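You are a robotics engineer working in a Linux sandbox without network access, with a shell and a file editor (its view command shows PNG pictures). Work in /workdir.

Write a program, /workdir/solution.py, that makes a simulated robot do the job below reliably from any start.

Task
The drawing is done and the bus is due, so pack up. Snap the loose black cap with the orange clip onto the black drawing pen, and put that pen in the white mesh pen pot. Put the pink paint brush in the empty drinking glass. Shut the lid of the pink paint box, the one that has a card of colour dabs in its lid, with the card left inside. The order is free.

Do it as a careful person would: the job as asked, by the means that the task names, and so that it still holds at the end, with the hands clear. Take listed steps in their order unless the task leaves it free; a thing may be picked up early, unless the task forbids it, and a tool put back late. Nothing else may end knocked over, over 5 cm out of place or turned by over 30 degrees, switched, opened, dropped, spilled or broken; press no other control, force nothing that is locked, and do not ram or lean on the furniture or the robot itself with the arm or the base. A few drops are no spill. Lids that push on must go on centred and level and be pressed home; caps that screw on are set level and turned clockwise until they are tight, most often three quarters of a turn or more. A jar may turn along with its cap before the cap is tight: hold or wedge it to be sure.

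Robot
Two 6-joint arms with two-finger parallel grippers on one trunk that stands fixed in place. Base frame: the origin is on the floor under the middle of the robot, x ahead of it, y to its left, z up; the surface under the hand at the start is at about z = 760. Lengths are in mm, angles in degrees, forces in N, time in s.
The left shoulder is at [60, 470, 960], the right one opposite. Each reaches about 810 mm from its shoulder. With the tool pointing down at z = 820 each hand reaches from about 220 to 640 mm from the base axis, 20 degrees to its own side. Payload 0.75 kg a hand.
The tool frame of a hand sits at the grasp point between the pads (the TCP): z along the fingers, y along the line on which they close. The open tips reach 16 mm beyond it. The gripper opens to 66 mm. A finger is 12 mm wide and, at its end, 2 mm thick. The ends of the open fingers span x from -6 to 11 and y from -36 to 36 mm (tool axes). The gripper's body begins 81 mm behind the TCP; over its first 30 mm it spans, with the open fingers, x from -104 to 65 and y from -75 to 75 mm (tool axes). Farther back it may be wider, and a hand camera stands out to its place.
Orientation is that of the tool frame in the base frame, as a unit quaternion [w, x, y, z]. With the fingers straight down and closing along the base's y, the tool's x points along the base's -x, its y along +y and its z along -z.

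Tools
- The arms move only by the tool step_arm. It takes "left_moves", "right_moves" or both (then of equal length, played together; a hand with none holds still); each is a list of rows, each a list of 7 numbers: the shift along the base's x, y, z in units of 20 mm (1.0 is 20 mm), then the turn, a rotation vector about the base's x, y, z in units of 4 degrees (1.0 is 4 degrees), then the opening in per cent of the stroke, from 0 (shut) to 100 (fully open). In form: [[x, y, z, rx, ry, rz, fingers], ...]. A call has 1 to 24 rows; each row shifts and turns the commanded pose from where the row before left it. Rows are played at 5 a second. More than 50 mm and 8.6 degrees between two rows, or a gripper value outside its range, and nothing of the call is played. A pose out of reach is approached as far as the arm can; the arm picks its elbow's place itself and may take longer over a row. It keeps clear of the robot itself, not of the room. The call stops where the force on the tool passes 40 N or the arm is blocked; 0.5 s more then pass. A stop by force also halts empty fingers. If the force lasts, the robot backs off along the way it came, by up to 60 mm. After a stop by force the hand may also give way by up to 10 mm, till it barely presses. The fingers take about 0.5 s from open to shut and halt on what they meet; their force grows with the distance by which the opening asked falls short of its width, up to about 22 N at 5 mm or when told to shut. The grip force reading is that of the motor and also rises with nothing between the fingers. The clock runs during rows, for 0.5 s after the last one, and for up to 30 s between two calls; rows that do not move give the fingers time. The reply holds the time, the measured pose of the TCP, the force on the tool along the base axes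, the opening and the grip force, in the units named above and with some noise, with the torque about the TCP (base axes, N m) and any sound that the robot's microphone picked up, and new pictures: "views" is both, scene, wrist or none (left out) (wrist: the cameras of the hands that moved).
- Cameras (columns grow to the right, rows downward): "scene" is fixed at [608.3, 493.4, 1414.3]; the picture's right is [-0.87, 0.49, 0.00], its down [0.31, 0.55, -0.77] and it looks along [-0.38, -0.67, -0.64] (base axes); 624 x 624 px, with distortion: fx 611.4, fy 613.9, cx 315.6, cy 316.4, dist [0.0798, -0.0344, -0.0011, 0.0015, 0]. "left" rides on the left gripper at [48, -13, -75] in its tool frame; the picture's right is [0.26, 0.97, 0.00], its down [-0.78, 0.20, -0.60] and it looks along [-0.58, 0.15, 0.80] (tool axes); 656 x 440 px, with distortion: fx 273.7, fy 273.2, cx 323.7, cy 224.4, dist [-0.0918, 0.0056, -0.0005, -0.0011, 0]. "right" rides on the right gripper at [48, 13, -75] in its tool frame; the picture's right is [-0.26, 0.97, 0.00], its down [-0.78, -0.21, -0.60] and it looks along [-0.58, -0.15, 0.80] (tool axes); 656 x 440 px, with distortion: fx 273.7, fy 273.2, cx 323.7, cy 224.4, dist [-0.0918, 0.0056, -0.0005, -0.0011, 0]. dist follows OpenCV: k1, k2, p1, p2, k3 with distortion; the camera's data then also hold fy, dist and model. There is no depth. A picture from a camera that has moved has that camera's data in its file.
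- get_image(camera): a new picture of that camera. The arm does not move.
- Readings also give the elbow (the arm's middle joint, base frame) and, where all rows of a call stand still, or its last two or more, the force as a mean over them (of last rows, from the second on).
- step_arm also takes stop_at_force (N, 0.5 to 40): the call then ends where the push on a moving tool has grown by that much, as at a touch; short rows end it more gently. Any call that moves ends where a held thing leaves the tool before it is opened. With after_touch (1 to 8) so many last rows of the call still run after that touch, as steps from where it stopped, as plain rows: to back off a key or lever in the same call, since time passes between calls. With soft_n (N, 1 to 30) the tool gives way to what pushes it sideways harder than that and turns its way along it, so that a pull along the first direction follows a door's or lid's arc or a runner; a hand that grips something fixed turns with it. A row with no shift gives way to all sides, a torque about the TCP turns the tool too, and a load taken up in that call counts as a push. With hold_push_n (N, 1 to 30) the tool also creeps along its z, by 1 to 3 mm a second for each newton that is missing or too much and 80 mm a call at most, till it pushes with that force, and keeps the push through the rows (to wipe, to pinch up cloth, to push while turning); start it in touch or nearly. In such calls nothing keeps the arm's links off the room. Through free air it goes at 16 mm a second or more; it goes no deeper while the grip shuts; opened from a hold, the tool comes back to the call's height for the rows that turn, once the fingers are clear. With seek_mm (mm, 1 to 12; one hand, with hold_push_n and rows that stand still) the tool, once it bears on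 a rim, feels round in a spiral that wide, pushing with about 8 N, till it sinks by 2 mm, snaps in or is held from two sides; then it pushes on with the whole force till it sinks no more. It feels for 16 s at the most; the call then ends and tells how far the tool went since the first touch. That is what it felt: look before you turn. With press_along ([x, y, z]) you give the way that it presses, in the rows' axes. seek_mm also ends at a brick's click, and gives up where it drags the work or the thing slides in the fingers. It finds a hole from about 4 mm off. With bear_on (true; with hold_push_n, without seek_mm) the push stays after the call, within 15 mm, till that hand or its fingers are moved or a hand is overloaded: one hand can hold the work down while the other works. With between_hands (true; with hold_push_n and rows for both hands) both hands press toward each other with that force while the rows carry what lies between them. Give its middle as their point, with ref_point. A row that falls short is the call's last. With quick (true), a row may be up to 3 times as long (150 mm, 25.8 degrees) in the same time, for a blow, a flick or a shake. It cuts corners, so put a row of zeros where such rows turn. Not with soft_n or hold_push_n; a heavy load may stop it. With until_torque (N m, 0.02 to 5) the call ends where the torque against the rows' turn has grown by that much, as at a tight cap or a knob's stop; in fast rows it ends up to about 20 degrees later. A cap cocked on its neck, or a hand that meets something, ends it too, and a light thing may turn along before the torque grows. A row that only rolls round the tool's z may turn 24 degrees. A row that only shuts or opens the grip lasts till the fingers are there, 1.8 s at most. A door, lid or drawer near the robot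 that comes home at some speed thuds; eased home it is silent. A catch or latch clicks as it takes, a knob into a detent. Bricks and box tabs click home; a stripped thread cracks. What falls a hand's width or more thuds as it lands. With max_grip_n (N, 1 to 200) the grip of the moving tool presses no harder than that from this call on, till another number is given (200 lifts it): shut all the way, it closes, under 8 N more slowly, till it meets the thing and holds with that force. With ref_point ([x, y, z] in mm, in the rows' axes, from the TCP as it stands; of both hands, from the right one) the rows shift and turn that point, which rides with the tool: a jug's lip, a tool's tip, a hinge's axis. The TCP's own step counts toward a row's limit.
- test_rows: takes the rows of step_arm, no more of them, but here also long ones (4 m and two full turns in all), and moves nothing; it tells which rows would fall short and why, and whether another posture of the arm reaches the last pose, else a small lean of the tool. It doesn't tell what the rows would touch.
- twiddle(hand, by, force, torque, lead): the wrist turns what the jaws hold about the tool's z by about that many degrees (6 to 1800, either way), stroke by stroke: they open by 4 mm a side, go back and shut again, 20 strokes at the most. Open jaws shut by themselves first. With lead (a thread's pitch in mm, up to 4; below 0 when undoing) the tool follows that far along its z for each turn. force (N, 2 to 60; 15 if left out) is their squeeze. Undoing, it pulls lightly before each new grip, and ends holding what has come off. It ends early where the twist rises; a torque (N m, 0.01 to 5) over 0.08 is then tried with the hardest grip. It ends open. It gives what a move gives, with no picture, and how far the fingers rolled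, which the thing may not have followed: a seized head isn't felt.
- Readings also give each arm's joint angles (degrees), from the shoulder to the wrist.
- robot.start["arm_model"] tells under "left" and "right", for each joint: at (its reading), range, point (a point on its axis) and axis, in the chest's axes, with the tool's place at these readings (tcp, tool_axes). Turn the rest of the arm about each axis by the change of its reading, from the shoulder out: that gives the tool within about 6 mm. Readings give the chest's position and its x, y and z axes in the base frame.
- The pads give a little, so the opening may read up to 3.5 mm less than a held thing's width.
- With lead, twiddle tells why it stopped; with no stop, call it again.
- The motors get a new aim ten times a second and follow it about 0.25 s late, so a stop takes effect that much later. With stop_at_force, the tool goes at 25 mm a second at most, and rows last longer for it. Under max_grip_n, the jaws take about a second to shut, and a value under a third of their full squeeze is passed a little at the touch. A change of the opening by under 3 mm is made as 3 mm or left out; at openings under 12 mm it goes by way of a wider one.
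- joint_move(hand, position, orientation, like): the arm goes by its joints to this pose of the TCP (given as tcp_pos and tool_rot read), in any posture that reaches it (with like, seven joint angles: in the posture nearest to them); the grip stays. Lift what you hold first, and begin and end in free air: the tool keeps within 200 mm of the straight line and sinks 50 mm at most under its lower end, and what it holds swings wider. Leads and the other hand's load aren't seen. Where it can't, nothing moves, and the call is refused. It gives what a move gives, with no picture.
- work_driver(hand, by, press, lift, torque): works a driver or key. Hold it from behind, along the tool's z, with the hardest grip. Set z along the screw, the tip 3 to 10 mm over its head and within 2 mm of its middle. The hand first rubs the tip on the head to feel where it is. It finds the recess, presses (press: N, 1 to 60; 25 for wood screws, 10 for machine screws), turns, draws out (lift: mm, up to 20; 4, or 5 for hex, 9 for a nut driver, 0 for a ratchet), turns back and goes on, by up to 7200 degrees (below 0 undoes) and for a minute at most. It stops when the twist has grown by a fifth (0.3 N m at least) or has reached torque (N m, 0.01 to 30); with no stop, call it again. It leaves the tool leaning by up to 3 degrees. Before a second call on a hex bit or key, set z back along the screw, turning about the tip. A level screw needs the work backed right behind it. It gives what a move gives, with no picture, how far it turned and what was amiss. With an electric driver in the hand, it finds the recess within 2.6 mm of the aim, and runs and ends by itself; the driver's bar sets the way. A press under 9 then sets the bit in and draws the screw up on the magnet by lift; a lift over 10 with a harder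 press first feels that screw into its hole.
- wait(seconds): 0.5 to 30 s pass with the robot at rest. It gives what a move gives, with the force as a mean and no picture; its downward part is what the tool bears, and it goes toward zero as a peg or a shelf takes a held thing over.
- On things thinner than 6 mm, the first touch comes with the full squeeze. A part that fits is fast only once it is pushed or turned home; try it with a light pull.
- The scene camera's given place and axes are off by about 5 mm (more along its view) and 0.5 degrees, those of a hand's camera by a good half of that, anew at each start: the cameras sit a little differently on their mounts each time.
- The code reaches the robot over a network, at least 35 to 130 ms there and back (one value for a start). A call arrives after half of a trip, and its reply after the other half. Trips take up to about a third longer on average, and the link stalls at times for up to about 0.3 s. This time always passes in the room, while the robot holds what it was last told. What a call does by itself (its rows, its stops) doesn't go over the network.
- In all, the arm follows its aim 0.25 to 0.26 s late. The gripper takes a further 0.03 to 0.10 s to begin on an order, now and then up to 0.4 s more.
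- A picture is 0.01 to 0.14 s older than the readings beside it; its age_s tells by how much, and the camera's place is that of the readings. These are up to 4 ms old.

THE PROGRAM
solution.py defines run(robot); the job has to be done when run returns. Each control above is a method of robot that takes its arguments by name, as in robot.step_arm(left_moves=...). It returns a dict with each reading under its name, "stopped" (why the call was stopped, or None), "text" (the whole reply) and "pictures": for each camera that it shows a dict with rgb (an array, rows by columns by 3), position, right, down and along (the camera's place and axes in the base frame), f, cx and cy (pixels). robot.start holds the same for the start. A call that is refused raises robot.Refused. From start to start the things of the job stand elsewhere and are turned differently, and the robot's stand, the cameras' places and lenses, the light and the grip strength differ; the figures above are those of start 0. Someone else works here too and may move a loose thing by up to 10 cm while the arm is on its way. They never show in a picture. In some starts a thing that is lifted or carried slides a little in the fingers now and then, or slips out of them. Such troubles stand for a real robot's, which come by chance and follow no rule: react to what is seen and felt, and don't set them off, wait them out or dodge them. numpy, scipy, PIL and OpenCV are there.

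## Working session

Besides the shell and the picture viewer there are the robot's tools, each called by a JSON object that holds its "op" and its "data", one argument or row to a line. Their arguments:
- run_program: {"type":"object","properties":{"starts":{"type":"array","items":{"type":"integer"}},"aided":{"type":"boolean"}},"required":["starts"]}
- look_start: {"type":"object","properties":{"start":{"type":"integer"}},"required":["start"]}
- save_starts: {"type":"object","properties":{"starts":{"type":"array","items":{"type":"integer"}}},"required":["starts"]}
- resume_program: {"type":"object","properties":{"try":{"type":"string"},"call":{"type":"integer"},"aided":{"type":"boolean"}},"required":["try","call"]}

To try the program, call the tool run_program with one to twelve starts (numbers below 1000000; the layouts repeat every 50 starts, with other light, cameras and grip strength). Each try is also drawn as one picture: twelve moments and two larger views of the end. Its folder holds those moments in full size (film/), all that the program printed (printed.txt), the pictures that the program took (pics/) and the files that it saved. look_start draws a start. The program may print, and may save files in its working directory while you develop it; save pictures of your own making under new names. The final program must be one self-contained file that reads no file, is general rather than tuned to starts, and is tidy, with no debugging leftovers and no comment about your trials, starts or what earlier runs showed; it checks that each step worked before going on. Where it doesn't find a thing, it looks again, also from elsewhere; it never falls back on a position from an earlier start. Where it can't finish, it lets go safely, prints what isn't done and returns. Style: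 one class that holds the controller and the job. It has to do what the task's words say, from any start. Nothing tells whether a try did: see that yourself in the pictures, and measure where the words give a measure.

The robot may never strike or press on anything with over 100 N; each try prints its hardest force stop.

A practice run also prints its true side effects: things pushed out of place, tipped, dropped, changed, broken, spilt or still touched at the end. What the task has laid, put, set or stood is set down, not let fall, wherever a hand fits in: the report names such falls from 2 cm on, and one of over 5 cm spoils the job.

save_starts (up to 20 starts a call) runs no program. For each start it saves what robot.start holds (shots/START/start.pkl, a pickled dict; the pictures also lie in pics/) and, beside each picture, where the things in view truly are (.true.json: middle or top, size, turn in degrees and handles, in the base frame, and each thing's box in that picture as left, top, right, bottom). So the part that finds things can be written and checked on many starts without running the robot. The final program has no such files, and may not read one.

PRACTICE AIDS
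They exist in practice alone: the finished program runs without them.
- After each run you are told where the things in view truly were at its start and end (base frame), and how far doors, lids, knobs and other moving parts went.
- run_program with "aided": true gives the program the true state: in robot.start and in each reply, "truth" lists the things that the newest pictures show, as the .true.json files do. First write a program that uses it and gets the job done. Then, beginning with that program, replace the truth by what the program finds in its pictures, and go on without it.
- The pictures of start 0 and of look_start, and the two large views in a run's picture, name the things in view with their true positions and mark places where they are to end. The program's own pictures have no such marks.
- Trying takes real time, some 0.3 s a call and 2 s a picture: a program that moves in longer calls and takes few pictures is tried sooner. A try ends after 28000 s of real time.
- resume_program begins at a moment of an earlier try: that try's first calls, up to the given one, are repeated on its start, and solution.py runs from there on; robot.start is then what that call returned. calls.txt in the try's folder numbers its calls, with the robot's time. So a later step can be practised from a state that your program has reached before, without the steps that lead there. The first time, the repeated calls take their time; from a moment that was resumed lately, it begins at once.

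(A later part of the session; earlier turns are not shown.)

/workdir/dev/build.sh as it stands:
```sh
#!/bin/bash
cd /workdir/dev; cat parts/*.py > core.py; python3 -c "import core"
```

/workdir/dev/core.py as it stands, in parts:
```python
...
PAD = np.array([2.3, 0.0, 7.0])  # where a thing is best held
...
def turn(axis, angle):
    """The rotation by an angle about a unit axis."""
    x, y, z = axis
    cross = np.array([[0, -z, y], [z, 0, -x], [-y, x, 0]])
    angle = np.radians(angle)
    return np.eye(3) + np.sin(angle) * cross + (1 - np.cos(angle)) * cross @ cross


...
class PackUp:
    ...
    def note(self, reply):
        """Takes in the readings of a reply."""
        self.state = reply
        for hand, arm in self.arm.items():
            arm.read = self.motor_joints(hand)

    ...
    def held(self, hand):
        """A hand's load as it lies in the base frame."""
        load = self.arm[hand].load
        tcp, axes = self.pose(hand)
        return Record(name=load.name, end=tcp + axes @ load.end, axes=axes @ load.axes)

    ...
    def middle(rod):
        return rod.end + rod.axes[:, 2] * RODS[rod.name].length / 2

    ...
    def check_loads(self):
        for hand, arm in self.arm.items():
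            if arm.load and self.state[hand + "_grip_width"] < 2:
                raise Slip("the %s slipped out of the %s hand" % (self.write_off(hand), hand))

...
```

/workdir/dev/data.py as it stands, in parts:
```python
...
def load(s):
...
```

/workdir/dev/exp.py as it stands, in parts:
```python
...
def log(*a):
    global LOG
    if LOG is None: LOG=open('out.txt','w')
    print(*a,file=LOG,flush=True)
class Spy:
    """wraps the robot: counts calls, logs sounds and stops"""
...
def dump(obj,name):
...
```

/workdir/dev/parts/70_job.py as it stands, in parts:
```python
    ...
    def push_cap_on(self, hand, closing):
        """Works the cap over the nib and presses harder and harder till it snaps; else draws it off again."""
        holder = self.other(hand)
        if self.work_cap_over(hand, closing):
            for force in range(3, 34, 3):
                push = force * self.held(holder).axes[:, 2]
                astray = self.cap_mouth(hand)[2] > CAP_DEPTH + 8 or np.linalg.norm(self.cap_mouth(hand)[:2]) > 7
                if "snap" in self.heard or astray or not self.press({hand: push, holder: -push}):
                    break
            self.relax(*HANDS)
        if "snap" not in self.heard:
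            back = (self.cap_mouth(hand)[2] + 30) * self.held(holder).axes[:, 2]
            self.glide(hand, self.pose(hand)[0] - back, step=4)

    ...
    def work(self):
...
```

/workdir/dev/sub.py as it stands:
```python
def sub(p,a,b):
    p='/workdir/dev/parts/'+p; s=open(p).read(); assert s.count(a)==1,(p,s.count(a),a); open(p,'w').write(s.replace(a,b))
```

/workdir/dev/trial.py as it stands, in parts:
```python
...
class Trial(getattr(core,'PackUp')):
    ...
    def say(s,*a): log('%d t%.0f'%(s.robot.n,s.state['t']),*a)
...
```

```bash
cd /workdir; python3 - <<'E'
import glob,re
for f in sorted(glob.glob('runs/03[238]_*/out.txt')):
    L=open(f).read().split('\n'); out=[]
    for i,l in enumerate(L):
        m=re.search(r'^(\d+) t(\d+) +~ SLID (\w+) (\w+) \[([^\]]*)\]',l)
        if m:
            v=[float(x) for x in m.group(5).split()]
            prev=[p for p in L[:i] if 'SLID' not in p and not p.startswith('  [')][-1].split()
            out.append('%s:%s/%s%s<%s'%(m.group(1),m.group(3),m.group(4)[0],[round(x) for x in v],prev[2] if len(prev)>2 else ''))
    print(f[5:-8],' '.join(out).replace(', ',',')[:330])
E
grep -E "^[0-9]+ t" runs/038_start26/out.txt | sed -n 4,22p | cut -c1-150
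```

```text
032_start1 176:cap/l[1,3,-2]<meeting 183:cap/l[0,-3,1]<inspect 208:pen/l[-3,3,1]<meeting 210:cap/l[-2,3,0]<meeting 225:pen/r[-26,0,16]<inspect
032_start13 221:pen/r[-23,0,10]<inspect 225:cap/r[0,-3,3]<plan_stow 233:cap/r[3,2,-1]<watcher
032_start17 201:cap/l[0,-4,0]<inspect 212:pen/l[57,-3,30]<push 217:pen/l[-3,2,-1]<at 296:brush/r[-3,-1,2]<plan_stow
032_start22 207:pen/r[-3,1,1]<TROUBLE 219:pen/r[0,-2,4]<TROUBLE 282:pen/r[2,1,-2]<let 326:pen/r[-3,0,3]<TROUBLE 334:pen/r[3,0,-3]<TROUBLE 499:brush/r[4,-3,1]<watcher
032_start27 192:pen/l[-3,2,1]<at 227:pen/r[42,-1,11]<inspect
032_start7 152:pen/l[1,-4,4]<meeting 175:pen/r[-3,1,2]<pick 187:pen/r[3,0,-2]<meeting 204:pen/l[-21,-2,28]<push 234:pen/l[1,3,2]<inspect 239:pen/r[-39,-2,20]<inspect 243:pen/r[-3,2,1]<plan_stow 243:cap/r[-4,2,1]<plan_stow 249:pen/r[4,-4,-1]<watcher 249:cap/r[4,-3,1]<watcher
033_start10 175:cap/l[-2,-3,0]<meeting 192:pen/r[0,-2,-3]<set 193:cap/l[3,3,-1]<set 231:pen/r[1,-1,3]<meeting 238:cap/l[-1,-3,0]<inspect
033_start11 228:pen/r[-15,1,22]<inspect 239:cap/r[-2,-2,-4]<watcher
033_start12 229:pen/r[-26,1,3]<inspect 242:pen/r[1,-2,-3]<watcher 243:cap/r[1,-3,-2]<plan_stow
033_start14 263:cap/l[-4,2,1]<meeting 275:cap/l[2,-3,0]<inspect 329:pen/r[-3,1,4]<meeting 374:cap/l[-2,-3,-1]<plan_stow
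033_start15 226:pen/r[45,-2,6]<~ 318:brush/r[-3,1,-1]<plan_stow
033_start3 228:pen/r[-2,-4,2]<check 258:pen/r[0,3,2]<meeting 312:pen/r[2,-2,3]<TROUBLE 321:pen/r[-1,2,3]<TROUBLE 429:pen/l[2,-1,7]<meeting 491:pen/l[72,-1,31]<push 531:pen/r[-18,1,29]<inspect 614:brush/r[-4,1,0]<plan_stow
033_start4 167:pen/r[-1,-1,4]<meeting 228:pen/r[45,0,15]<inspect 238:pen/r[-3,3,-2]<watcher 238:cap/r[-2,2,-2]<watcher
033_start6 224:pen/r[45,-1,7]<inspect
033_start8 285:pen/r[-27,0,8]<inspect
033_start9 194:pen/r[3,-1,2]<TROUBLE 288:pen/r[-31,1,8]<inspect 294:cap/r[-2,-3,-1]<plan_stow 298:pen/r[4,-2,-1]<watcher 298:cap/r[6,1,0]<watcher 362:brush/r[3,1,-2]<plan_stow
038_start18 282:brush/r[0,-1,-3]<plan_stow
038_start19 236:pen/l[1,4,2]<meeting 251:cap/l[1,3,0]<inspect 258:pen/r[-28,0,15]<inspect
038_start20 236:pen/l[-4,0,0]<plan_stow 283:brush/r[-3,0,-2]<plan_stow 287:brush/r[4,2,-3]<watcher
038_start21 253:pen/r[49,0,6]<inspect 258:cap/r[0,2,3]<plan_stow 263:cap/r[-4,-2,2]<watcher 265:pen/r[-4,0,1]<watcher
038_start23 
038_start24 234:pen/r[-30,0,14]<inspect 238:pen/r[2,0,4]<plan_stow 238:cap/r[6,1,9]<plan_stow
038_start25 220:cap/l[1,-4,-1]<plan_stow 269:brush/r[-3,0,-1]<plan_stow 281:brush/r[4,1,1]<plan_stow
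038_start26 229:cap/l[3,-3,-1]<meeting 233:cap/l[0,4,0]<meeting 237:cap/l[-2,-6,1]<inspect 336:brush/r[-4,2,4]<watcher
038_start29 174:pen/r[2,4,2]<meeting 185:cap/l[1,-4,1]<inspect 281:brush/r[3,-1,-1]<plan_stow 286:brush/r[1,-2,3]<watcher
100 t197   watcher [('right', 330, 35)]
100 t197     box seen [ 0.  -0.6  0. ] -0.0 18 pans
104 t205     box seen [0.2 0.7 0. ] -0.1 13 pans
117 t230 DONE shut_lid
172 t343     check pot False lll here 0.30 seen 1.0 around 0.30 seen 1.0
172 t343     check glass False lll here 0.30 seen 1.0 around 0.30 seen 1.0
183 t368 found cap 0.37 err [0.3 1.  0.5] tilt 0/0 18 views
194 t390     check pot False lll here 0.13 seen 0.4 around 0.17 seen 1.0
194 t390     check glass False lll here 0.13 seen 0.4 around 0.17 seen 1.0
194 t390 found pen 0.23 err [2.8 1.3 0. ] tilt 90/90 3 views
194 t390   pick pen right [  0.8   0.    0.  -18.   -0.6] score -0 [ 49.  57.  55.   2.  37. -44.]
203 t408   hover moved False 0.22 [-2.7 -1.5  0. ]
205 t411     ~ MOVED pen [ 5. -0.  0.] to [485.0, 47.0, 765.0] 90
207 t413     grip right 8.4 tip z 5.6 drift [-0.2  0.7 -0.2]
209 t416   picked along 54.6 off 8.4 slant 65.8 width 8.4
209 t416   pick cap left [ 0.2  1.   1.  -0.   0.4] score 29 [ 49.  45.  73. -10.  74. 147.]
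214 t430   hover moved False 0.37 [ 1.8 -0.   0. ]
218 t436     grip left 10.6 tip z 14.9 drift [ 0.2  0.1 -0.2]
220 t438   picked along 23.6 off -0.6 slant 164.9 width 10.6
```

```bash
cd /workdir/dev; python3 - <<'E'
from sub import sub
sub('70_job.py','for force in range(3, 34, 3):','for force in range(3, 37, 3):')
E
./build.sh; cat > faulty.py <<'E'
from trial import *
import json
class Faulty(Trial):
    """faults: [load name, nth long move with it, part of the way, None (drop) or [slide, off, swivel]]"""
    faults=(); counts=None
    def follow(s,h,path):
        l=s.arm[h].load
        if l and len(path)>9 and sys._getframe(1).f_code.co_name=='travel':
            s.counts=s.counts or collections.Counter(); s.counts[l.name]+=1
            for name,n,part,how in s.faults:
                if name==l.name and n==s.counts[name]:
                    if how:
                        a=l.axes[:,2]; R=turn(Y,how[2]); s.say('FAULT slide',name,how)
                        s.arm[h].load=Record(name=name,axes=R@l.axes,end=PAD+R@(l.end-PAD+how[0]*a+how[1]*np.cross(Y,a))); continue
                    k=max(1,int(part*len(path)))
                    if not super().follow(h,path[:k]): return False
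                    s.say('FAULT drop',name,h,np.round(s.middle(s.held(h))),'in',sys._getframe(2).f_code.co_name)
                    s.note(s.robot.step_arm(**{h+'_moves':[[0,0,0,0,0,0,40]]*3+[[0,0,0,0,0,0,0]]*4})); s.check_loads()
                    return super().follow(h,path[k:] or path[-1:])
        return super().follow(h,path)
def run(robot):
    plans=json.load(open('/tmp/faults.json')); job=Faulty(Spy(robot)); job.faults=plans[0]; json.dump(plans[1:],open('/tmp/faults.json','w'))
    log('FAULTS',job.faults); job.work()
E
python3 - <<'E'
import json
json.dump([
 [["cap",1,0.3,None],["brush",1,0.5,None]],
 [["pen",1,0.4,None],["capped pen",1,0.6,None]],
 [["pen",2,0.8,None],["brush",2,0.8,None]],
 [["cap",4,0.7,None],["capped pen",3,0.5,None]],
 [["cap",1,0.5,[2,2,10]],["pen",1,0.5,[7,2,-12]],["brush",1,0.5,[15,2,20]],["capped pen",1,0.5,[3,1,12]]],
],open('/tmp/faults.json','w'))
E
cat > ../solution.py <<'E'
import sys; sys.path.insert(0,'/workdir/dev')
from faulty import run
E
```

```text
(no output)
```

{"op": "run_program", "data": {
  "starts": [50,51,52,54,55],
  "aided": true
}}

```text
start 50: the program ran to its end; ended at 1701 s after 800 calls; force stops 0; side effects: none; picture: runs/039_start50/film.png
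truly, at the start (base frame, mm): black drawing pen middle [480.0, -103.0, 765.0], turned 0.0 degrees; pen pot middle [560.0, -130.0, 809.0], turned -90.0 degrees; round paint brush middle [390.0, -248.0, 763.0], turned -69.0 degrees; drinking glass middle [484.0, -276.0, 813.0], turned 173.0 degrees; new paint box lid middle [489.0, 80.0, 836.0], turned to 112.7 degrees (shut 0.0, open 185.0); new sepia paint pan middle [375.0, 55.0, 775.0], turned -90.0 degrees; new olive paint pan middle [375.0, 74.0, 775.0], turned -90.0 degrees; new slate paint pan middle [375.0, 37.0, 775.0], turned -90.0 degrees; new umber paint pan middle [375.0, 92.0, 775.0], turned -90.0 degrees; new black paint pan middle [375.0, 18.0, 775.0], turned -90.0 degrees; new sap green paint pan middle [375.0, 111.0, 775.0], turned -90.0 degrees; colour swatch card middle [487.0, 80.0, 834.0], turned -90.0 degrees; new mint green paint pan middle [396.0, 55.0, 775.0], turned -90.0 degrees; new turquoise paint pan middle [396.0, 74.0, 775.0], turned -90.0 degrees; new cobalt paint pan middle [396.0, 37.0, 775.0], turned -90.0 degrees; new sienna paint pan middle [375.0, 130.0, 775.0], turned -90.0 degrees
truly, at the end (base frame, mm): black drawing pen middle [414.0, -127.0, 765.0], turned -12.0 degrees; pen pot middle [560.0, -130.0, 809.0], turned -90.0 degrees; round paint brush middle [484.0, -280.0, 868.0], turned 97.0 degrees; drinking glass middle [484.0, -276.0, 813.0], turned 172.0 degrees; new paint box lid middle [398.0, 82.0, 788.0], turned to -0.0 degrees (shut 0.0, open 185.0); desk lamp plug middle [390.0, -410.0, 772.0], turned -90.0 degrees; desk lamp cord middle [340.0, -532.0, 767.0]; black pen cap middle [374.0, -124.0, 767.0], turned -65.0 degrees; new paint box middle [398.0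, 82.0, 771.0], turned -90.0 degrees
truly, parts that move: new paint box lid turns from 0 (shut) to 185 (open) degrees: 112.7 at the start, -0 to 112.7 on the way, -0 at the end; desk lamp switch slides from 0 (shut) to 2 (open) mm: -0 at the start, -0 to -0 on the way, -0 at the end; pocket journal cover turns from 0 (shut) to 180 (open) degrees: 180 at the start, 180 to 180 on the way, 180 at the end; top sketchbook page turns from 0 (shut) to 178 (open) degrees: -0 at the start, -0 to -0 on the way, -0 at the end; used paint box lid turns from 0 (shut) to 185 (open) degrees: 183.2 at the start, 183.2 to 183.2 on the way, 183.2 at the end
Trouble: the cap did not snap on
Trouble: no hand reaches the cap
Trouble: no hand reaches the cap
Trouble: no hand reaches the cap
Trouble: no hand reaches the cap
Trouble: the cap was not found
Trouble: no hand reaches the cap
Trouble: the cap was not found
Not done: capping the pen and putting it in the pot
Trouble: the right hand missed the brush

start 51: the program ran to its end; ended at 2706 s after 1303 calls; force stops 0; side effects: none; picture: runs/039_start51/film.png
truly, at the start (base frame, mm): black drawing pen middle [530.0, -103.0, 765.0], turned 0.0 degrees; pen pot middle [610.0, -130.0, 809.0], turned -90.0 degrees; round paint brush middle [449.0, -195.0, 763.0], turned 128.0 degrees; drinking glass middle [553.0, -400.0, 813.0], turned -123.0 degrees; new paint box lid middle [539.0, 80.0, 836.0], turned to 112.7 degrees (shut 0.0, open 185.0); new umber paint pan middle [425.0, 92.0, 775.0], turned -90.0 degrees; new olive paint pan middle [425.0, 74.0, 775.0], turned -90.0 degrees; new sap green paint pan middle [425.0, 111.0, 775.0], turned -90.0 degrees; new sepia paint pan middle [425.0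, 55.0, 775.0], turned -90.0 degrees; new sienna paint pan middle [425.0, 130.0, 775.0], turned -90.0 degrees; new slate paint pan middle [425.0, 37.0, 775.0], turned -90.0 degrees; new black paint pan middle [425.0, 18.0, 775.0], turned -90.0 degrees; new indigo paint pan middle [446.0, 92.0, 775.0], turned -90.0 degrees; new turquoise paint pan middle [446.0, 74.0, 775.0], turned -90.0 degrees; new sky blue paint pan middle [446.0, 111.0, 775.0], turned -90.0 degrees; new mint green paint pan middle [446.0, 55.0, 775.0], turned -90.0 degrees
truly, at the end (base frame, mm): black drawing pen middle [206.0, -48.0, 52.0], turned 155.0 degrees; pen pot middle [610.0, -130.0, 809.0], turned -90.0 degrees; round paint brush middle [574.0, -397.0, 852.0], turned 21.0 degrees; drinking glass middle [553.0, -400.0, 813.0], turned -123.0 degrees; new paint box lid middle [448.0, 80.0, 788.0], turned to -0.0 degrees (shut 0.0, open 185.0); rosemary sprig middle [488.0, 444.0, 884.0], turned -91.0 degrees; rosemary sprig middle [491.0, 415.0, 879.0], turned -85.0 degrees; glass water jug middle [509.0, 447.0, 873.0], turned -90.0 degrees; desk lamp plug middle [440.0, -410.0, 772.0], turned -90.0 degrees; desk lamp cord middle [390.0, -532.0, 767.0]
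truly, parts that move: new paint box lid turns from 0 (shut) to 185 (open) degrees: 112.7 at the start, -0 to 113.3 on the way, -0 at the end; desk lamp switch slides from 0 (shut) to 2 (open) mm: -0 at the start, -0 to -0 on the way, -0 at the end; pocket journal cover turns from 0 (shut) to 180 (open) degrees: 180 at the start, 180 to 180 on the way, 180 at the end; used paint box lid turns from 0 (shut) to 185 (open) degrees: 183.2 at the start, 183.2 to 183.2 on the way, 183.2 at the end; top sketchbook page turns from 0 (shut) to 178 (open) degrees: -0 at the start, -0 to -0 on the way, -0 at the end
Trouble: the pen slipped out of the right hand
Trouble: the capped pen slipped out of the left hand
Trouble: the capped pen was not found
Trouble: the capped pen was not found
Trouble: the capped pen was not found
Trouble: the capped pen was not found
Trouble: the capped pen was not found
Trouble: the capped pen was not found
Trouble: the capped pen was not found
Not done: putting the pen in the pot

start 52: the program ran to its end; ended at 850 s after 389 calls; force stops 0; side effects: none; picture: runs/039_start52/film.png
truly, at the start (base frame, mm): black drawing pen middle [480.0, 47.0, 765.0], turned 0.0 degrees; pen pot middle [547.0, 14.0, 809.0], turned -4.0 degrees; round paint brush middle [396.0, -59.0, 763.0], turned 53.0 degrees; drinking glass middle [526.0, -100.0, 813.0], turned -63.0 degrees; new paint box lid middle [489.0, 230.0, 836.0], turned to 112.7 degrees (shut 0.0, open 185.0); colour swatch card middle [487.0, 230.0, 834.0], turned -90.0 degrees; new sienna paint pan middle [375.0, 280.0, 775.0], turned -90.0 degrees; new teal paint pan middle [396.0, 280.0, 775.0], turned -90.0 degrees; new rose red paint pan middle [416.0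, 280.0, 775.0], turned -90.0 degrees; new sap green paint pan middle [375.0, 261.0, 775.0], turned -90.0 degrees; new sky blue paint pan middle [396.0, 261.0, 775.0], turned -90.0 degrees; new vermilion paint pan middle [416.0, 261.0, 775.0], turned -90.0 degrees; new sand paint pan middle [437.0, 280.0, 775.0], turned -90.0 degrees; new umber paint pan middle [375.0, 242.0, 775.0], turned -90.0 degrees; new indigo paint pan middle [396.0, 242.0, 775.0], turned -90.0 degrees; new deep yellow paint pan middle [437.0, 261.0, 775.0], turned -90.0 degrees
truly, at the end (base frame, mm): black drawing pen middle [541.0, 24.0, 823.0], turned 34.0 degrees; pen pot middle [547.0, 14.0, 809.0], turned -4.0 degrees; round paint brush middle [505.0, -83.0, 857.0], turned 132.0 degrees; drinking glass middle [526.0, -100.0, 813.0], turned -63.0 degrees; new paint box lid middle [399.0, 230.0, 788.0], turned to -0.0 degrees (shut 0.0, open 185.0); desk lamp cord middle [340.0, -382.0, 767.0]; desk lamp plug middle [390.0, -260.0, 772.0], turned -90.0 degrees; new paint box middle [400.0, 230.0, 771.0], turned -90.0 degrees; rosemary sprig middle [438.0, 594.0, 884.0], turned -91.0 degrees; rosemary sprig middle [441.0, 565.0, 879.0], turned -85.0 degrees; glass water jug middle [459.0, 597.0, 873.0], turned -90.0 degrees; desk lamp middle [479.0, -590.0, 988.0], turned 110.0 degrees; desk lamp switch middle [395.0, -571.0, 782.0], slid to -0.0 (shut 0.0, open 2.0)
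truly, parts that move: new paint box lid turns from 0 (shut) to 185 (open) degrees: 112.7 at the start, -0 to 112.7 on the way, -0 at the end; desk lamp switch slides from 0 (shut) to 2 (open) mm: -0 at the start, -0 to -0 on the way, -0 at the end; pocket journal cover turns from 0 (shut) to 180 (open) degrees: 180 at the start, 180 to 180 on the way, 180 at the end; top sketchbook page turns from 0 (shut) to 178 (open) degrees: -0 at the start, -0 to -0 on the way, -0 at the end; used paint box lid turns from 0 (shut) to 185 (open) degrees: 183.2 at the start, 183.2 to 183.2 on the way, 183.2 at the end
Trouble: the cap slipped out of the left hand
Trouble: the brush slipped out of the right hand

start 54: the program ran to its end; ended at 1156 s after 522 calls; force stops 0; side effects: none; picture: runs/039_start54/film.png
truly, at the start (base frame, mm): black drawing pen middle [480.0, -53.0, 765.0], turned 0.0 degrees; pen pot middle [560.0, -80.0, 809.0], turned -90.0 degrees; round paint brush middle [324.0, -149.0, 763.0], turned 103.0 degrees; drinking glass middle [507.0, -198.0, 813.0], turned -49.0 degrees; new paint box lid middle [489.0, 130.0, 836.0], turned to 112.7 degrees (shut 0.0, open 185.0); colour swatch card middle [487.0, 130.0, 834.0], turned -90.0 degrees; new umber paint pan middle [375.0, 142.0, 775.0], turned -90.0 degrees; new olive paint pan middle [375.0, 124.0, 775.0], turned -90.0 degrees; new sap green paint pan middle [375.0, 161.0, 775.0], turned -90.0 degrees; new sepia paint pan middle [375.0, 105.0, 775.0], turned -90.0 degrees; new sienna paint pan middle [375.0, 180.0, 775.0], turned -90.0 degrees; new indigo paint pan middle [396.0, 142.0, 775.0], turned -90.0 degrees; new turquoise paint pan middle [396.0, 124.0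, 775.0], turned -90.0 degrees; new sky blue paint pan middle [396.0, 161.0, 775.0], turned -90.0 degrees; new slate paint pan middle [375.0, 87.0, 775.0], turned -90.0 degrees; new mint green paint pan middle [396.0, 105.0, 775.0], turned -90.0 degrees
truly, at the end (base frame, mm): black drawing pen middle [561.0, -94.0, 824.0], turned 7.0 degrees; pen pot middle [560.0, -80.0, 809.0], turned -90.0 degrees; round paint brush middle [502.0, -177.0, 852.0], turned 104.0 degrees; drinking glass middle [507.0, -198.0, 813.0], turned -49.0 degrees; new paint box lid middle [397.0, 132.0, 788.0], turned to -0.0 degrees (shut 0.0, open 185.0); desk lamp plug middle [390.0, -360.0, 772.0], turned -90.0 degrees; glass water jug middle [459.0, 497.0, 873.0], turned -90.0 degrees; desk lamp cord middle [340.0, -481.0, 767.0]; new paint box middle [398.0, 132.0, 771.0], turned -91.0 degrees; black pen cap middle [564.0, -115.0, 874.0], turned 77.0 degrees
truly, parts that move: new paint box lid turns from 0 (shut) to 185 (open) degrees: 112.7 at the start, -0 to 112.7 on the way, -0 at the end; desk lamp switch slides from 0 (shut) to 2 (open) mm: -0 at the start, -0 to -0 on the way, -0 at the end; pocket journal cover turns from 0 (shut) to 180 (open) degrees: 180 at the start, 180 to 180 on the way, 180 at the end; top sketchbook page turns from 0 (shut) to 178 (open) degrees: -0 at the start, -0 to -0 on the way, -0 at the end; used paint box lid turns from 0 (shut) to 185 (open) degrees: 183.2 at the start, 183.2 to 183.2 on the way, 183.2 at the end
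Trouble: the cap did not snap on
Trouble: the hands cannot meet to pass the cap on
Trouble: the hands cannot meet to pass the cap on

start 55: the program ran to its end; ended at 1010 s after 470 calls; force stops 0; side effects: none; picture: runs/039_start55/film.png
truly, at the start (base frame, mm): black drawing pen middle [530.0, -53.0, 765.0], turned 0.0 degrees; pen pot middle [610.0, -80.0, 809.0], turned -90.0 degrees; round paint brush middle [400.0, -162.0, 763.0], turned -31.0 degrees; drinking glass middle [557.0, -227.0, 813.0], turned 82.0 degrees; new paint box lid middle [539.0, 130.0, 836.0], turned to 112.7 degrees (shut 0.0, open 185.0); new sepia paint pan middle [425.0, 105.0, 775.0], turned -90.0 degrees; new slate paint pan middle [425.0, 87.0, 775.0], turned -90.0 degrees; new olive paint pan middle [425.0, 124.0, 775.0], turned -90.0 degrees; new black paint pan middle [425.0, 68.0, 775.0], turned -90.0 degrees; new umber paint pan middle [425.0, 142.0, 775.0], turned -90.0 degrees; new sap green paint pan middle [425.0, 161.0, 775.0], turned -90.0 degrees; colour swatch card middle [537.0, 130.0, 834.0], turned -90.0 degrees; new mint green paint pan middle [446.0, 105.0, 775.0], turned -90.0 degrees; new cobalt paint pan middle [446.0, 87.0, 775.0], turned -90.0 degrees; new turquoise paint pan middle [446.0, 124.0, 775.0], turned -90.0 degrees; black pen cap middle [440.0, 29.0, 778.0], turned -90.0 degrees
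truly, at the end (base frame, mm): black drawing pen middle [589.0, -81.0, 833.0], turned 109.0 degrees; pen pot middle [610.0, -80.0, 809.0], turned -90.0 degrees; round paint brush middle [571.0, -210.0, 852.0], turned 56.0 degrees; drinking glass middle [557.0, -227.0, 813.0], turned 82.0 degrees; new paint box lid middle [447.0, 131.0, 788.0], turned to -0.0 degrees (shut 0.0, open 185.0); rosemary sprig middle [488.0, 494.0, 884.0], turned -91.0 degrees; rosemary sprig middle [491.0, 465.0, 879.0], turned -85.0 degrees; desk lamp plug middle [440.0, -360.0, 772.0], turned -90.0 degrees; rosemary sprig middle [508.0, 461.0, 833.0], turned -90.0 degrees; glass water jug middle [509.0, 497.0, 873.0], turned -90.0 degrees; desk lamp cord middle [390.0, -481.0, 767.0]; new paint box middle [448.0, 131.0, 771.0], turned -90.0 degrees
truly, parts that move: new paint box lid turns from 0 (shut) to 185 (open) degrees: 112.7 at the start, -0 to 112.7 on the way, -0 at the end; desk lamp switch slides from 0 (shut) to 2 (open) mm: -0 at the start, -0 to -0 on the way, -0 at the end; pocket journal cover turns from 0 (shut) to 180 (open) degrees: 180 at the start, 180 to 180 on the way, 180 at the end; top sketchbook page turns from 0 (shut) to 178 (open) degrees: -0 at the start, -0 to -0 on the way, -0 at the end; used paint box lid turns from 0 (shut) to 185 (open) degrees: 183.2 at the start, 183.2 to 183.2 on the way, 183.2 at the end
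Trouble: the pen slipped out of the right hand
Trouble: the brush slipped out of the right hand
Trouble: the right hand missed the brush
```

```bash
cd /workdir; f(){ grep -vE "check |box seen|watcher|press [0-9]|SLID|state saved|hover moved False|grip |plan_stow" runs/039_start$1/out.txt | sed -n "$2" | cut -c1-190; }; f 50 '1,60p'
```

```text
FAULTS [['cap', 1, 0.5, [2, 2, 10]], ['pen', 1, 0.5, [7, 2, -12]], ['brush', 1, 0.5, [15, 2, 20]], ['capped pen', 1, 0.5, [3, 1, 12]]]
67 t135 box [399.73  79.93 760.  ] -0.2 112.0
98 t180 stock pot 0.48 glass 0.35 brush 0.62 pen 0.31 cap 0.36
98 t180 DONE take_stock
  [call 114 t 223.8 ] heard: click
116 t227 DONE shut_lid
128 t252 found cap 0.35 err [-0.1  1.6  0.5] tilt 0/0 3 views
138 t276 found pen 0.34 err [0.5 0.9 0. ] tilt 90/90 3 views
138 t276   pick pen right [  0.1   1.    1.  -18.   -0.7] score 18 [ 45.  44.  80. -17.  43. -34.]
150 t298   picked along 59.6 off 5.6 slant 86.9 width 8.4
150 t298   pick cap left [ 0.2  0.8  0.9 -0.6 -0.4] score 18 [ 53.  49.  67.  13.  48. -41.]
150 t298 FAULT slide pen [7, 2, -12]
161 t318   picked along 23.7 off -0.6 slant 160.6 width 10.8
161 t318   meeting (84, array([ 406.,  -17.,  847., -103.,  171.,   43.,  -91.]))
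161 t318 FAULT slide cap [2, 2, 10]
173 t362   inspect pen 17.6 3 | was along 52.6 off 7.6 slant 98.9 err [  0.1  -2.3 -10. ] tilt 10/10 | now along 60.2 off 9.6 slant 84.3 err [ 2.6  0.7 -0.3] tilt 10/10
187 t406     worked over True (4) 7 8 13 13 17 19 (25) [-1.6 -2.  25. ]
201 t424   set down left cap
205 t444   let go left cap [760.0, 799.0] err [ 1.2 -0.3  1.8] tilt 0/10
208 t448 TROUBLE cap_pen : Trouble('the cap did not snap on')
298 t629 found cap 0.25 err [ 81.1 243.6  -1.3] tilt 90/90 24 views
298 t629 TROUBLE cap_pen : Trouble('no hand reaches the cap')
364 t778 found cap 0.24 err [ 80.9 229.1  -1.3] tilt 90/90 18 views
364 t778 TROUBLE cap_pen : Trouble('no hand reaches the cap')
386 t831 found cap 0.26 err [ 80.9 265.3  -1.3] tilt 90/90 6 views
386 t831 TROUBLE cap_pen : Trouble('no hand reaches the cap')
397 t858 found cap 0.30 err [ 80.7 240.8  -1.3] tilt 90/90 3 views
397 t858 TROUBLE cap_pen : Trouble('no hand reaches the cap')
510 t1102 TROUBLE cap_pen : Trouble('the cap was not found')
564 t1212 found cap 0.26 err [ 80.3 242.4  -1.3] tilt 90/90 15 views
564 t1212 TROUBLE cap_pen : Trouble('no hand reaches the cap')
699 t1484 TROUBLE cap_pen : Trouble('the cap was not found')
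699 t1484 FAILED cap_pen
699 t1484   set down right pen
704 t1506   let go right pen [759.0, 781.0] err [-1.  -6.3 -1.3] tilt 89/85
707 t1511 DONE empty_hands
717 t1529 found glass 0.33 [ 3.2 -0.2] 3 views
727 t1552 found brush 0.65 err [ 0.6 -0.7  0.8] tilt 0/1 3 views
727 t1552   pick brush right [0.8 0.  0.  7.3 0.4] score 12 [ 34.  25. 116. -13.  34. -66.]
737 t1570     ~ MOVED brush [4. 2. 0.] to [394.0, -246.0, 763.0] 1
738 t1571     ~ MOVED brush [-4. -1.  0.] to [390.0, -247.0, 763.0] 60
739 t1572 TROUBLE stow brush glass : Trouble('the right hand missed the brush')
750 t1594 found glass 0.41 [ 0.2 -0.2] 3 views
762 t1626 found brush 0.61 err [ 1.5 -0.9  0.8] tilt 0/60 3 views
762 t1626   pick brush right [0.8 0.  0.  7.9 0.1] score 10 [ 34.  25. 116. -12.  33. -71.]
771 t1643     ~ MOVED brush [3. 1. 1.] to [393.0, -246.0, 764.0] 55
773 t1646   picked along 118.6 off 4.7 slant -85.1 width 5.6
773 t1646 FAULT slide brush [15, 2, 20]
783 t1671   inspect brush 1.9 2 | was along 103.6 off 2.7 slant -105.1 err [ 1.7  4.4 14.3] tilt 87/76 | now along 104.3 off 2.7 slant -104.3 err [ 1.7  4.3 13.5] tilt 88/76
791 t1683   let go right brush [860.0, 880.0] err [-1.4 18.5 -5.8] tilt 75/30
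798 t1690   stands in True 0.34
798 t1690 DONE stow brush glass
```

```bash
cd /workdir; f(){ grep -vE "check |box seen|watcher|press [0-9]|SLID|state saved|hover moved False|grip |plan_stow" runs/039_start$1/out.txt | sed -n "$2" | cut -c1-190; }; f 51 '1,32p'; echo; f 54 '1,60p'
```

```text
FAULTS [['pen', 1, 0.4, None], ['capped pen', 1, 0.6, None]]
69 t136 box [449.25  87.05 760.  ] 0.9 115.0
100 t183 stock pot 0.40 glass 0.42 brush 0.59 pen 0.32 cap 0.34
100 t183 DONE take_stock
  [call 116 t 226.2 ] heard: click
118 t230 DONE shut_lid
128 t246 found cap 0.37 err [-1.2  1.5  0.5] tilt 0/0 3 views
138 t269 found pen 0.30 err [0.2 1.1 0. ] tilt 90/90 3 views
138 t269   pick pen right [  0.9   1.    0.5 -18.   -0.4] score 14 [ 39.  48.  72.  -1.  38. -54.]
151 t291   picked along 58.4 off 6.7 slant 76.7 width 8.5
151 t291   pick cap left [ 0.2  1.   1.  -0.2 -0.8] score 10 [ 50.  56.  51.   8.  59. -31.]
152 t295 FAULT drop pen right [ 512. -152.  860.] in make_way
153 t298 TROUBLE cap_pen : Slip('the pen slipped out of the right hand')
166 t330 found cap 0.35 err [0.1 1.4 0.5] tilt 0/0 3 views
177 t354 found pen 0.33 err [0.3 0.3 0. ] tilt 90/90 3 views
177 t354   pick pen right [ 0.3  0.   0.2 -2.2 -0.6] score 33 [ 29.  44.  80.  20.  45. -68.]
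191 t378   picked along 53.3 off 4.7 slant 70.8 width 8.6
191 t378   pick cap left [ 0.1  0.4  0.8 -0.3 -0.5] score 12 [ 48.  55.  55.  15.  55. -48.]
203 t398   picked along 22.2 off -2.9 slant 159.6 width 11.0
203 t398   meeting (91, array([454., -38., 794., -61., 171.,  82., -93.]))
215 t444   inspect pen 5.7 3 | was along 53.3 off 4.7 slant 70.8 err [-1.3 -0.9 -1.2] tilt 9/9 | now along 61.4 off 9.3 slant 70.6 err [1.7 2.9 6.7] tilt 9/9
224 t480     worked over True (5) 7 10 15 13 18 (27) [ 0.3 -1.6 27.1]
  [call 228 t 484.6 ] heard: snap
234 t500 DONE cap_pen
245 t518 found pot 0.42 [-0.2  0.6] 3 views
245 t518   meeting (93, array([ 438.,  -54.,  810.,  -83.,  112.,  144., -136.]))
247 t557 FAULT drop capped pen left [381. -61. 858.] in hand_over
  [call 248 t 559.6 ] heard: thud
248 t560 TROUBLE stow capped pen pot : Slip('the capped pen slipped out of the left hand')
260 t586 found pot 0.47 [-0.2  0.6] 3 views
  [call 315 t 699.9 ] right hand out of reach, approached as far as the arm can: row 20 (row 20: the arm would meet the robot's body; short by 4.0 mm and 2.0 degrees)
401 t866 TROUBLE stow capped pen pot : Trouble('the capped pen was not found')

FAULTS [['cap', 4, 0.7, None], ['capped pen', 3, 0.5, None]]
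70 t146 box [397.32 132.04 760.  ] 0.0 116.5
101 t192 stock pot 0.38 glass 0.43 brush 0.65 pen 0.30 cap 0.35
101 t192 DONE take_stock
  [call 117 t 234.3 ] heard: click
119 t238 DONE shut_lid
131 t260 found cap 0.30 err [1.5 1.2 0.5] tilt 0/0 3 views
142 t284 found pen 0.29 err [0.7 0.4 0. ] tilt 90/90 3 views
142 t284   pick pen right [  0.2   0.    0.5 -18.   -0.8] score 17 [ 46.  45.  78.  -7.  35. -41.]
154 t305   picked along 53.9 off 7.4 slant 76.2 width 8.5
154 t305   pick cap left [ 0.3  0.9  1.   0.1 -0.7] score 24 [ 49.  44.  76.  14.  50. -55.]
165 t324   picked along 24.8 off -1.0 slant 164.6 width 10.8
165 t324   meeting (93, array([ 394.,   -1.,  809., -114.,  178.,   28.,  -87.]))
177 t368   inspect pen 7.3 3 | was along 53.9 off 7.4 slant 76.2 err [-2.3 -2.   2.3] tilt 2/3 | now along 51.5 off 9.8 slant 74.9 err [-0.2 -0.4  0. ] tilt 1/3
178 t373 FAULT drop cap left [ 387.   25. 1014.] in work_cap_over
  [call 179 t 375.8 ] heard: thud
179 t376 TROUBLE cap_pen : Trouble('the cap did not snap on')
205 t429 found cap 0.31 err [ 1.6 -1.1 -0.3] tilt 90/90 6 views
205 t429   pick cap left [ 0.2  0.   0.1 -3.3 -0.3] score 26 [ 64.  55.  63. -36.  42.  73.]
217 t450   picked along 13.2 off 5.9 slant 55.6 width 12.2
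217 t450   set down right pen
224 t476   let go right pen [759.0, 774.0] err [-1.  -0.4 -0.4] tilt 90/89
227 t480   set down left cap
230 t495   let go left cap [760.0, 773.0] err [ 0.2 -0.3  0.6] tilt 88/92
233 t500 TROUBLE cap_pen : Trouble('the hands cannot meet to pass the cap on')
245 t524 found cap 0.28 err [ 1.2  0.9 -0.3] tilt 90/90 3 views
266 t563 found pen 0.23 err [ 1.7 -0.1  0. ] tilt 90/90 6 views
266 t563   pick pen right [ 0.2  0.5  0.5  2.8 -0.6] score 33 [ 57.  44.  79. -15.  50.  74.]
276 t578   picked along 57.5 off 5.8 slant 76.5 width 8.5
276 t578   pick cap left [ 0.   0.   0.2 -0.6 -0.1] score 33 [ 64.  49.  73. -39.  46.  83.]
288 t601   picked along 13.3 off 5.4 slant 57.6 width 12.2
288 t601   set down right pen
293 t624   let go right pen [760.0, 773.0] err [ 0.6  0.9 -0.1] tilt 90/89
296 t628   set down left cap
299 t643   let go left cap [761.0, 773.0] err [-0.4  0.9  0. ] tilt 89/91
302 t647 TROUBLE cap_pen : Trouble('the hands cannot meet to pass the cap on')
315 t675 found cap 0.26 err [ 0.6  0.9 -0.3] tilt 90/90 3 views
336 t719 found pen 0.35 err [-0.4 -0.2  0. ] tilt 90/90 6 views
336 t719   pick pen right [ 0.1  0.   0.   0.1 -0.4] score 21 [49. 44. 78.  1. 48. -8.]
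349 t743   picked along 99.7 off 5.2 slant 79.6 width 8.6
349 t743   meeting (93, array([ 409.,  -20.,  799., -104.,  125.,  -17.,   80.]))
363 t790   inspect pen 15.5 3 | was along 99.7 off 5.2 slant 79.6 err [ 0.5 -1.3  0.4] tilt 55/55 | now along 100.3 off 6.2 slant 80.1 err [ 0.4 -0.1 -0.4] tilt 56/55
376 t818   pick cap right [ 0.9  0.   0.  12.2 -0.9] score 27 [46. 46. 77. 25. 55. 55.]
389 t839     ~ MOVED cap [1. 3. 0.] to [370.0, -34.0, 766.0] 90
391 t842   picked along 25.1 off 6.3 slant 107.7 width 12.6
391 t842   meeting (95, array([427.,  -6., 791., 146., 180., -18.,  85.]))
403 t895   inspect pen 7.6 3 | was along 55.4 off -1.1 slant 67.0 err [-0.6  0.9  1.9] tilt 0/2 | now along 53.7 off 0.1 slant 65.5 err [0.9 0.4 0.2] tilt 2/2
419 t948     worked over True (3) 5 8 10 13 14 17 18 (26) [-1.8  0.3 25.7]
  [call 421 t 950.6 ] heard: snap
427 t964 DONE cap_pen
439 t989 found pot 0.41 [ 0.9 -0.9] 3 views
449 t1024   inspect capped pen 11.5 2 | was along 11.9 off 6.3 slant -72.3 err [ 1.5  0.3 -0.2] tilt 17/17 | now along 10.2 off 7.1 slant -72.9 err [ 1.7  0.8 -1.9] tilt 17/17
456 t1034   let go right capped pen [764.0, 888.0] err [ 1.   1.  -1.5] tilt 17/17
459 t1038     ~ MOVED pen [ 0. -5. -2.] to [561.0, -94.0, 824.0] 24
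459 t1038     ~ MOVED cap [ 1. -9. -3.] to [564.0, -115.0, 874.0] 24
463 t1041   stands in True 0.77
463 t1041 DONE stow capped pen pot
476 t1065 found glass 0.43 [-0.1 -1.3] 3 views
486 t1092 found brush 0.70 err [-0.2  1.4  0.8] tilt 0/1 3 views
486 t1092   pick brush right [ 0.6  0.   0.5 -0.   0.9] score 40 [ 59.  39.  89. -14.  65. 144.]
```

```bash
cd /workdir && wc -l dev/parts/*.py && cat dev/build.sh && ls runs | tail -20
```

```text
  149 dev/parts/00_head.py
  245 dev/parts/10_arm.py
  305 dev/parts/20_move.py
  171 dev/parts/30_cam.py
  185 dev/parts/40_box.py
  340 dev/parts/50_find.py
  222 dev/parts/60_hand.py
  268 dev/parts/70_job.py
 1885 total
#!/bin/bash
cd /workdir/dev; cat parts/*.py > core.py; python3 -c "import core"
033_start8
033_start9
034_start3
035_start3
036_start3
037_start3
038_start18
038_start19
038_start20
038_start21
038_start23
038_start24
038_start25
038_start26
038_start29
039_start50
039_start51
039_start52
039_start54
039_start55
```

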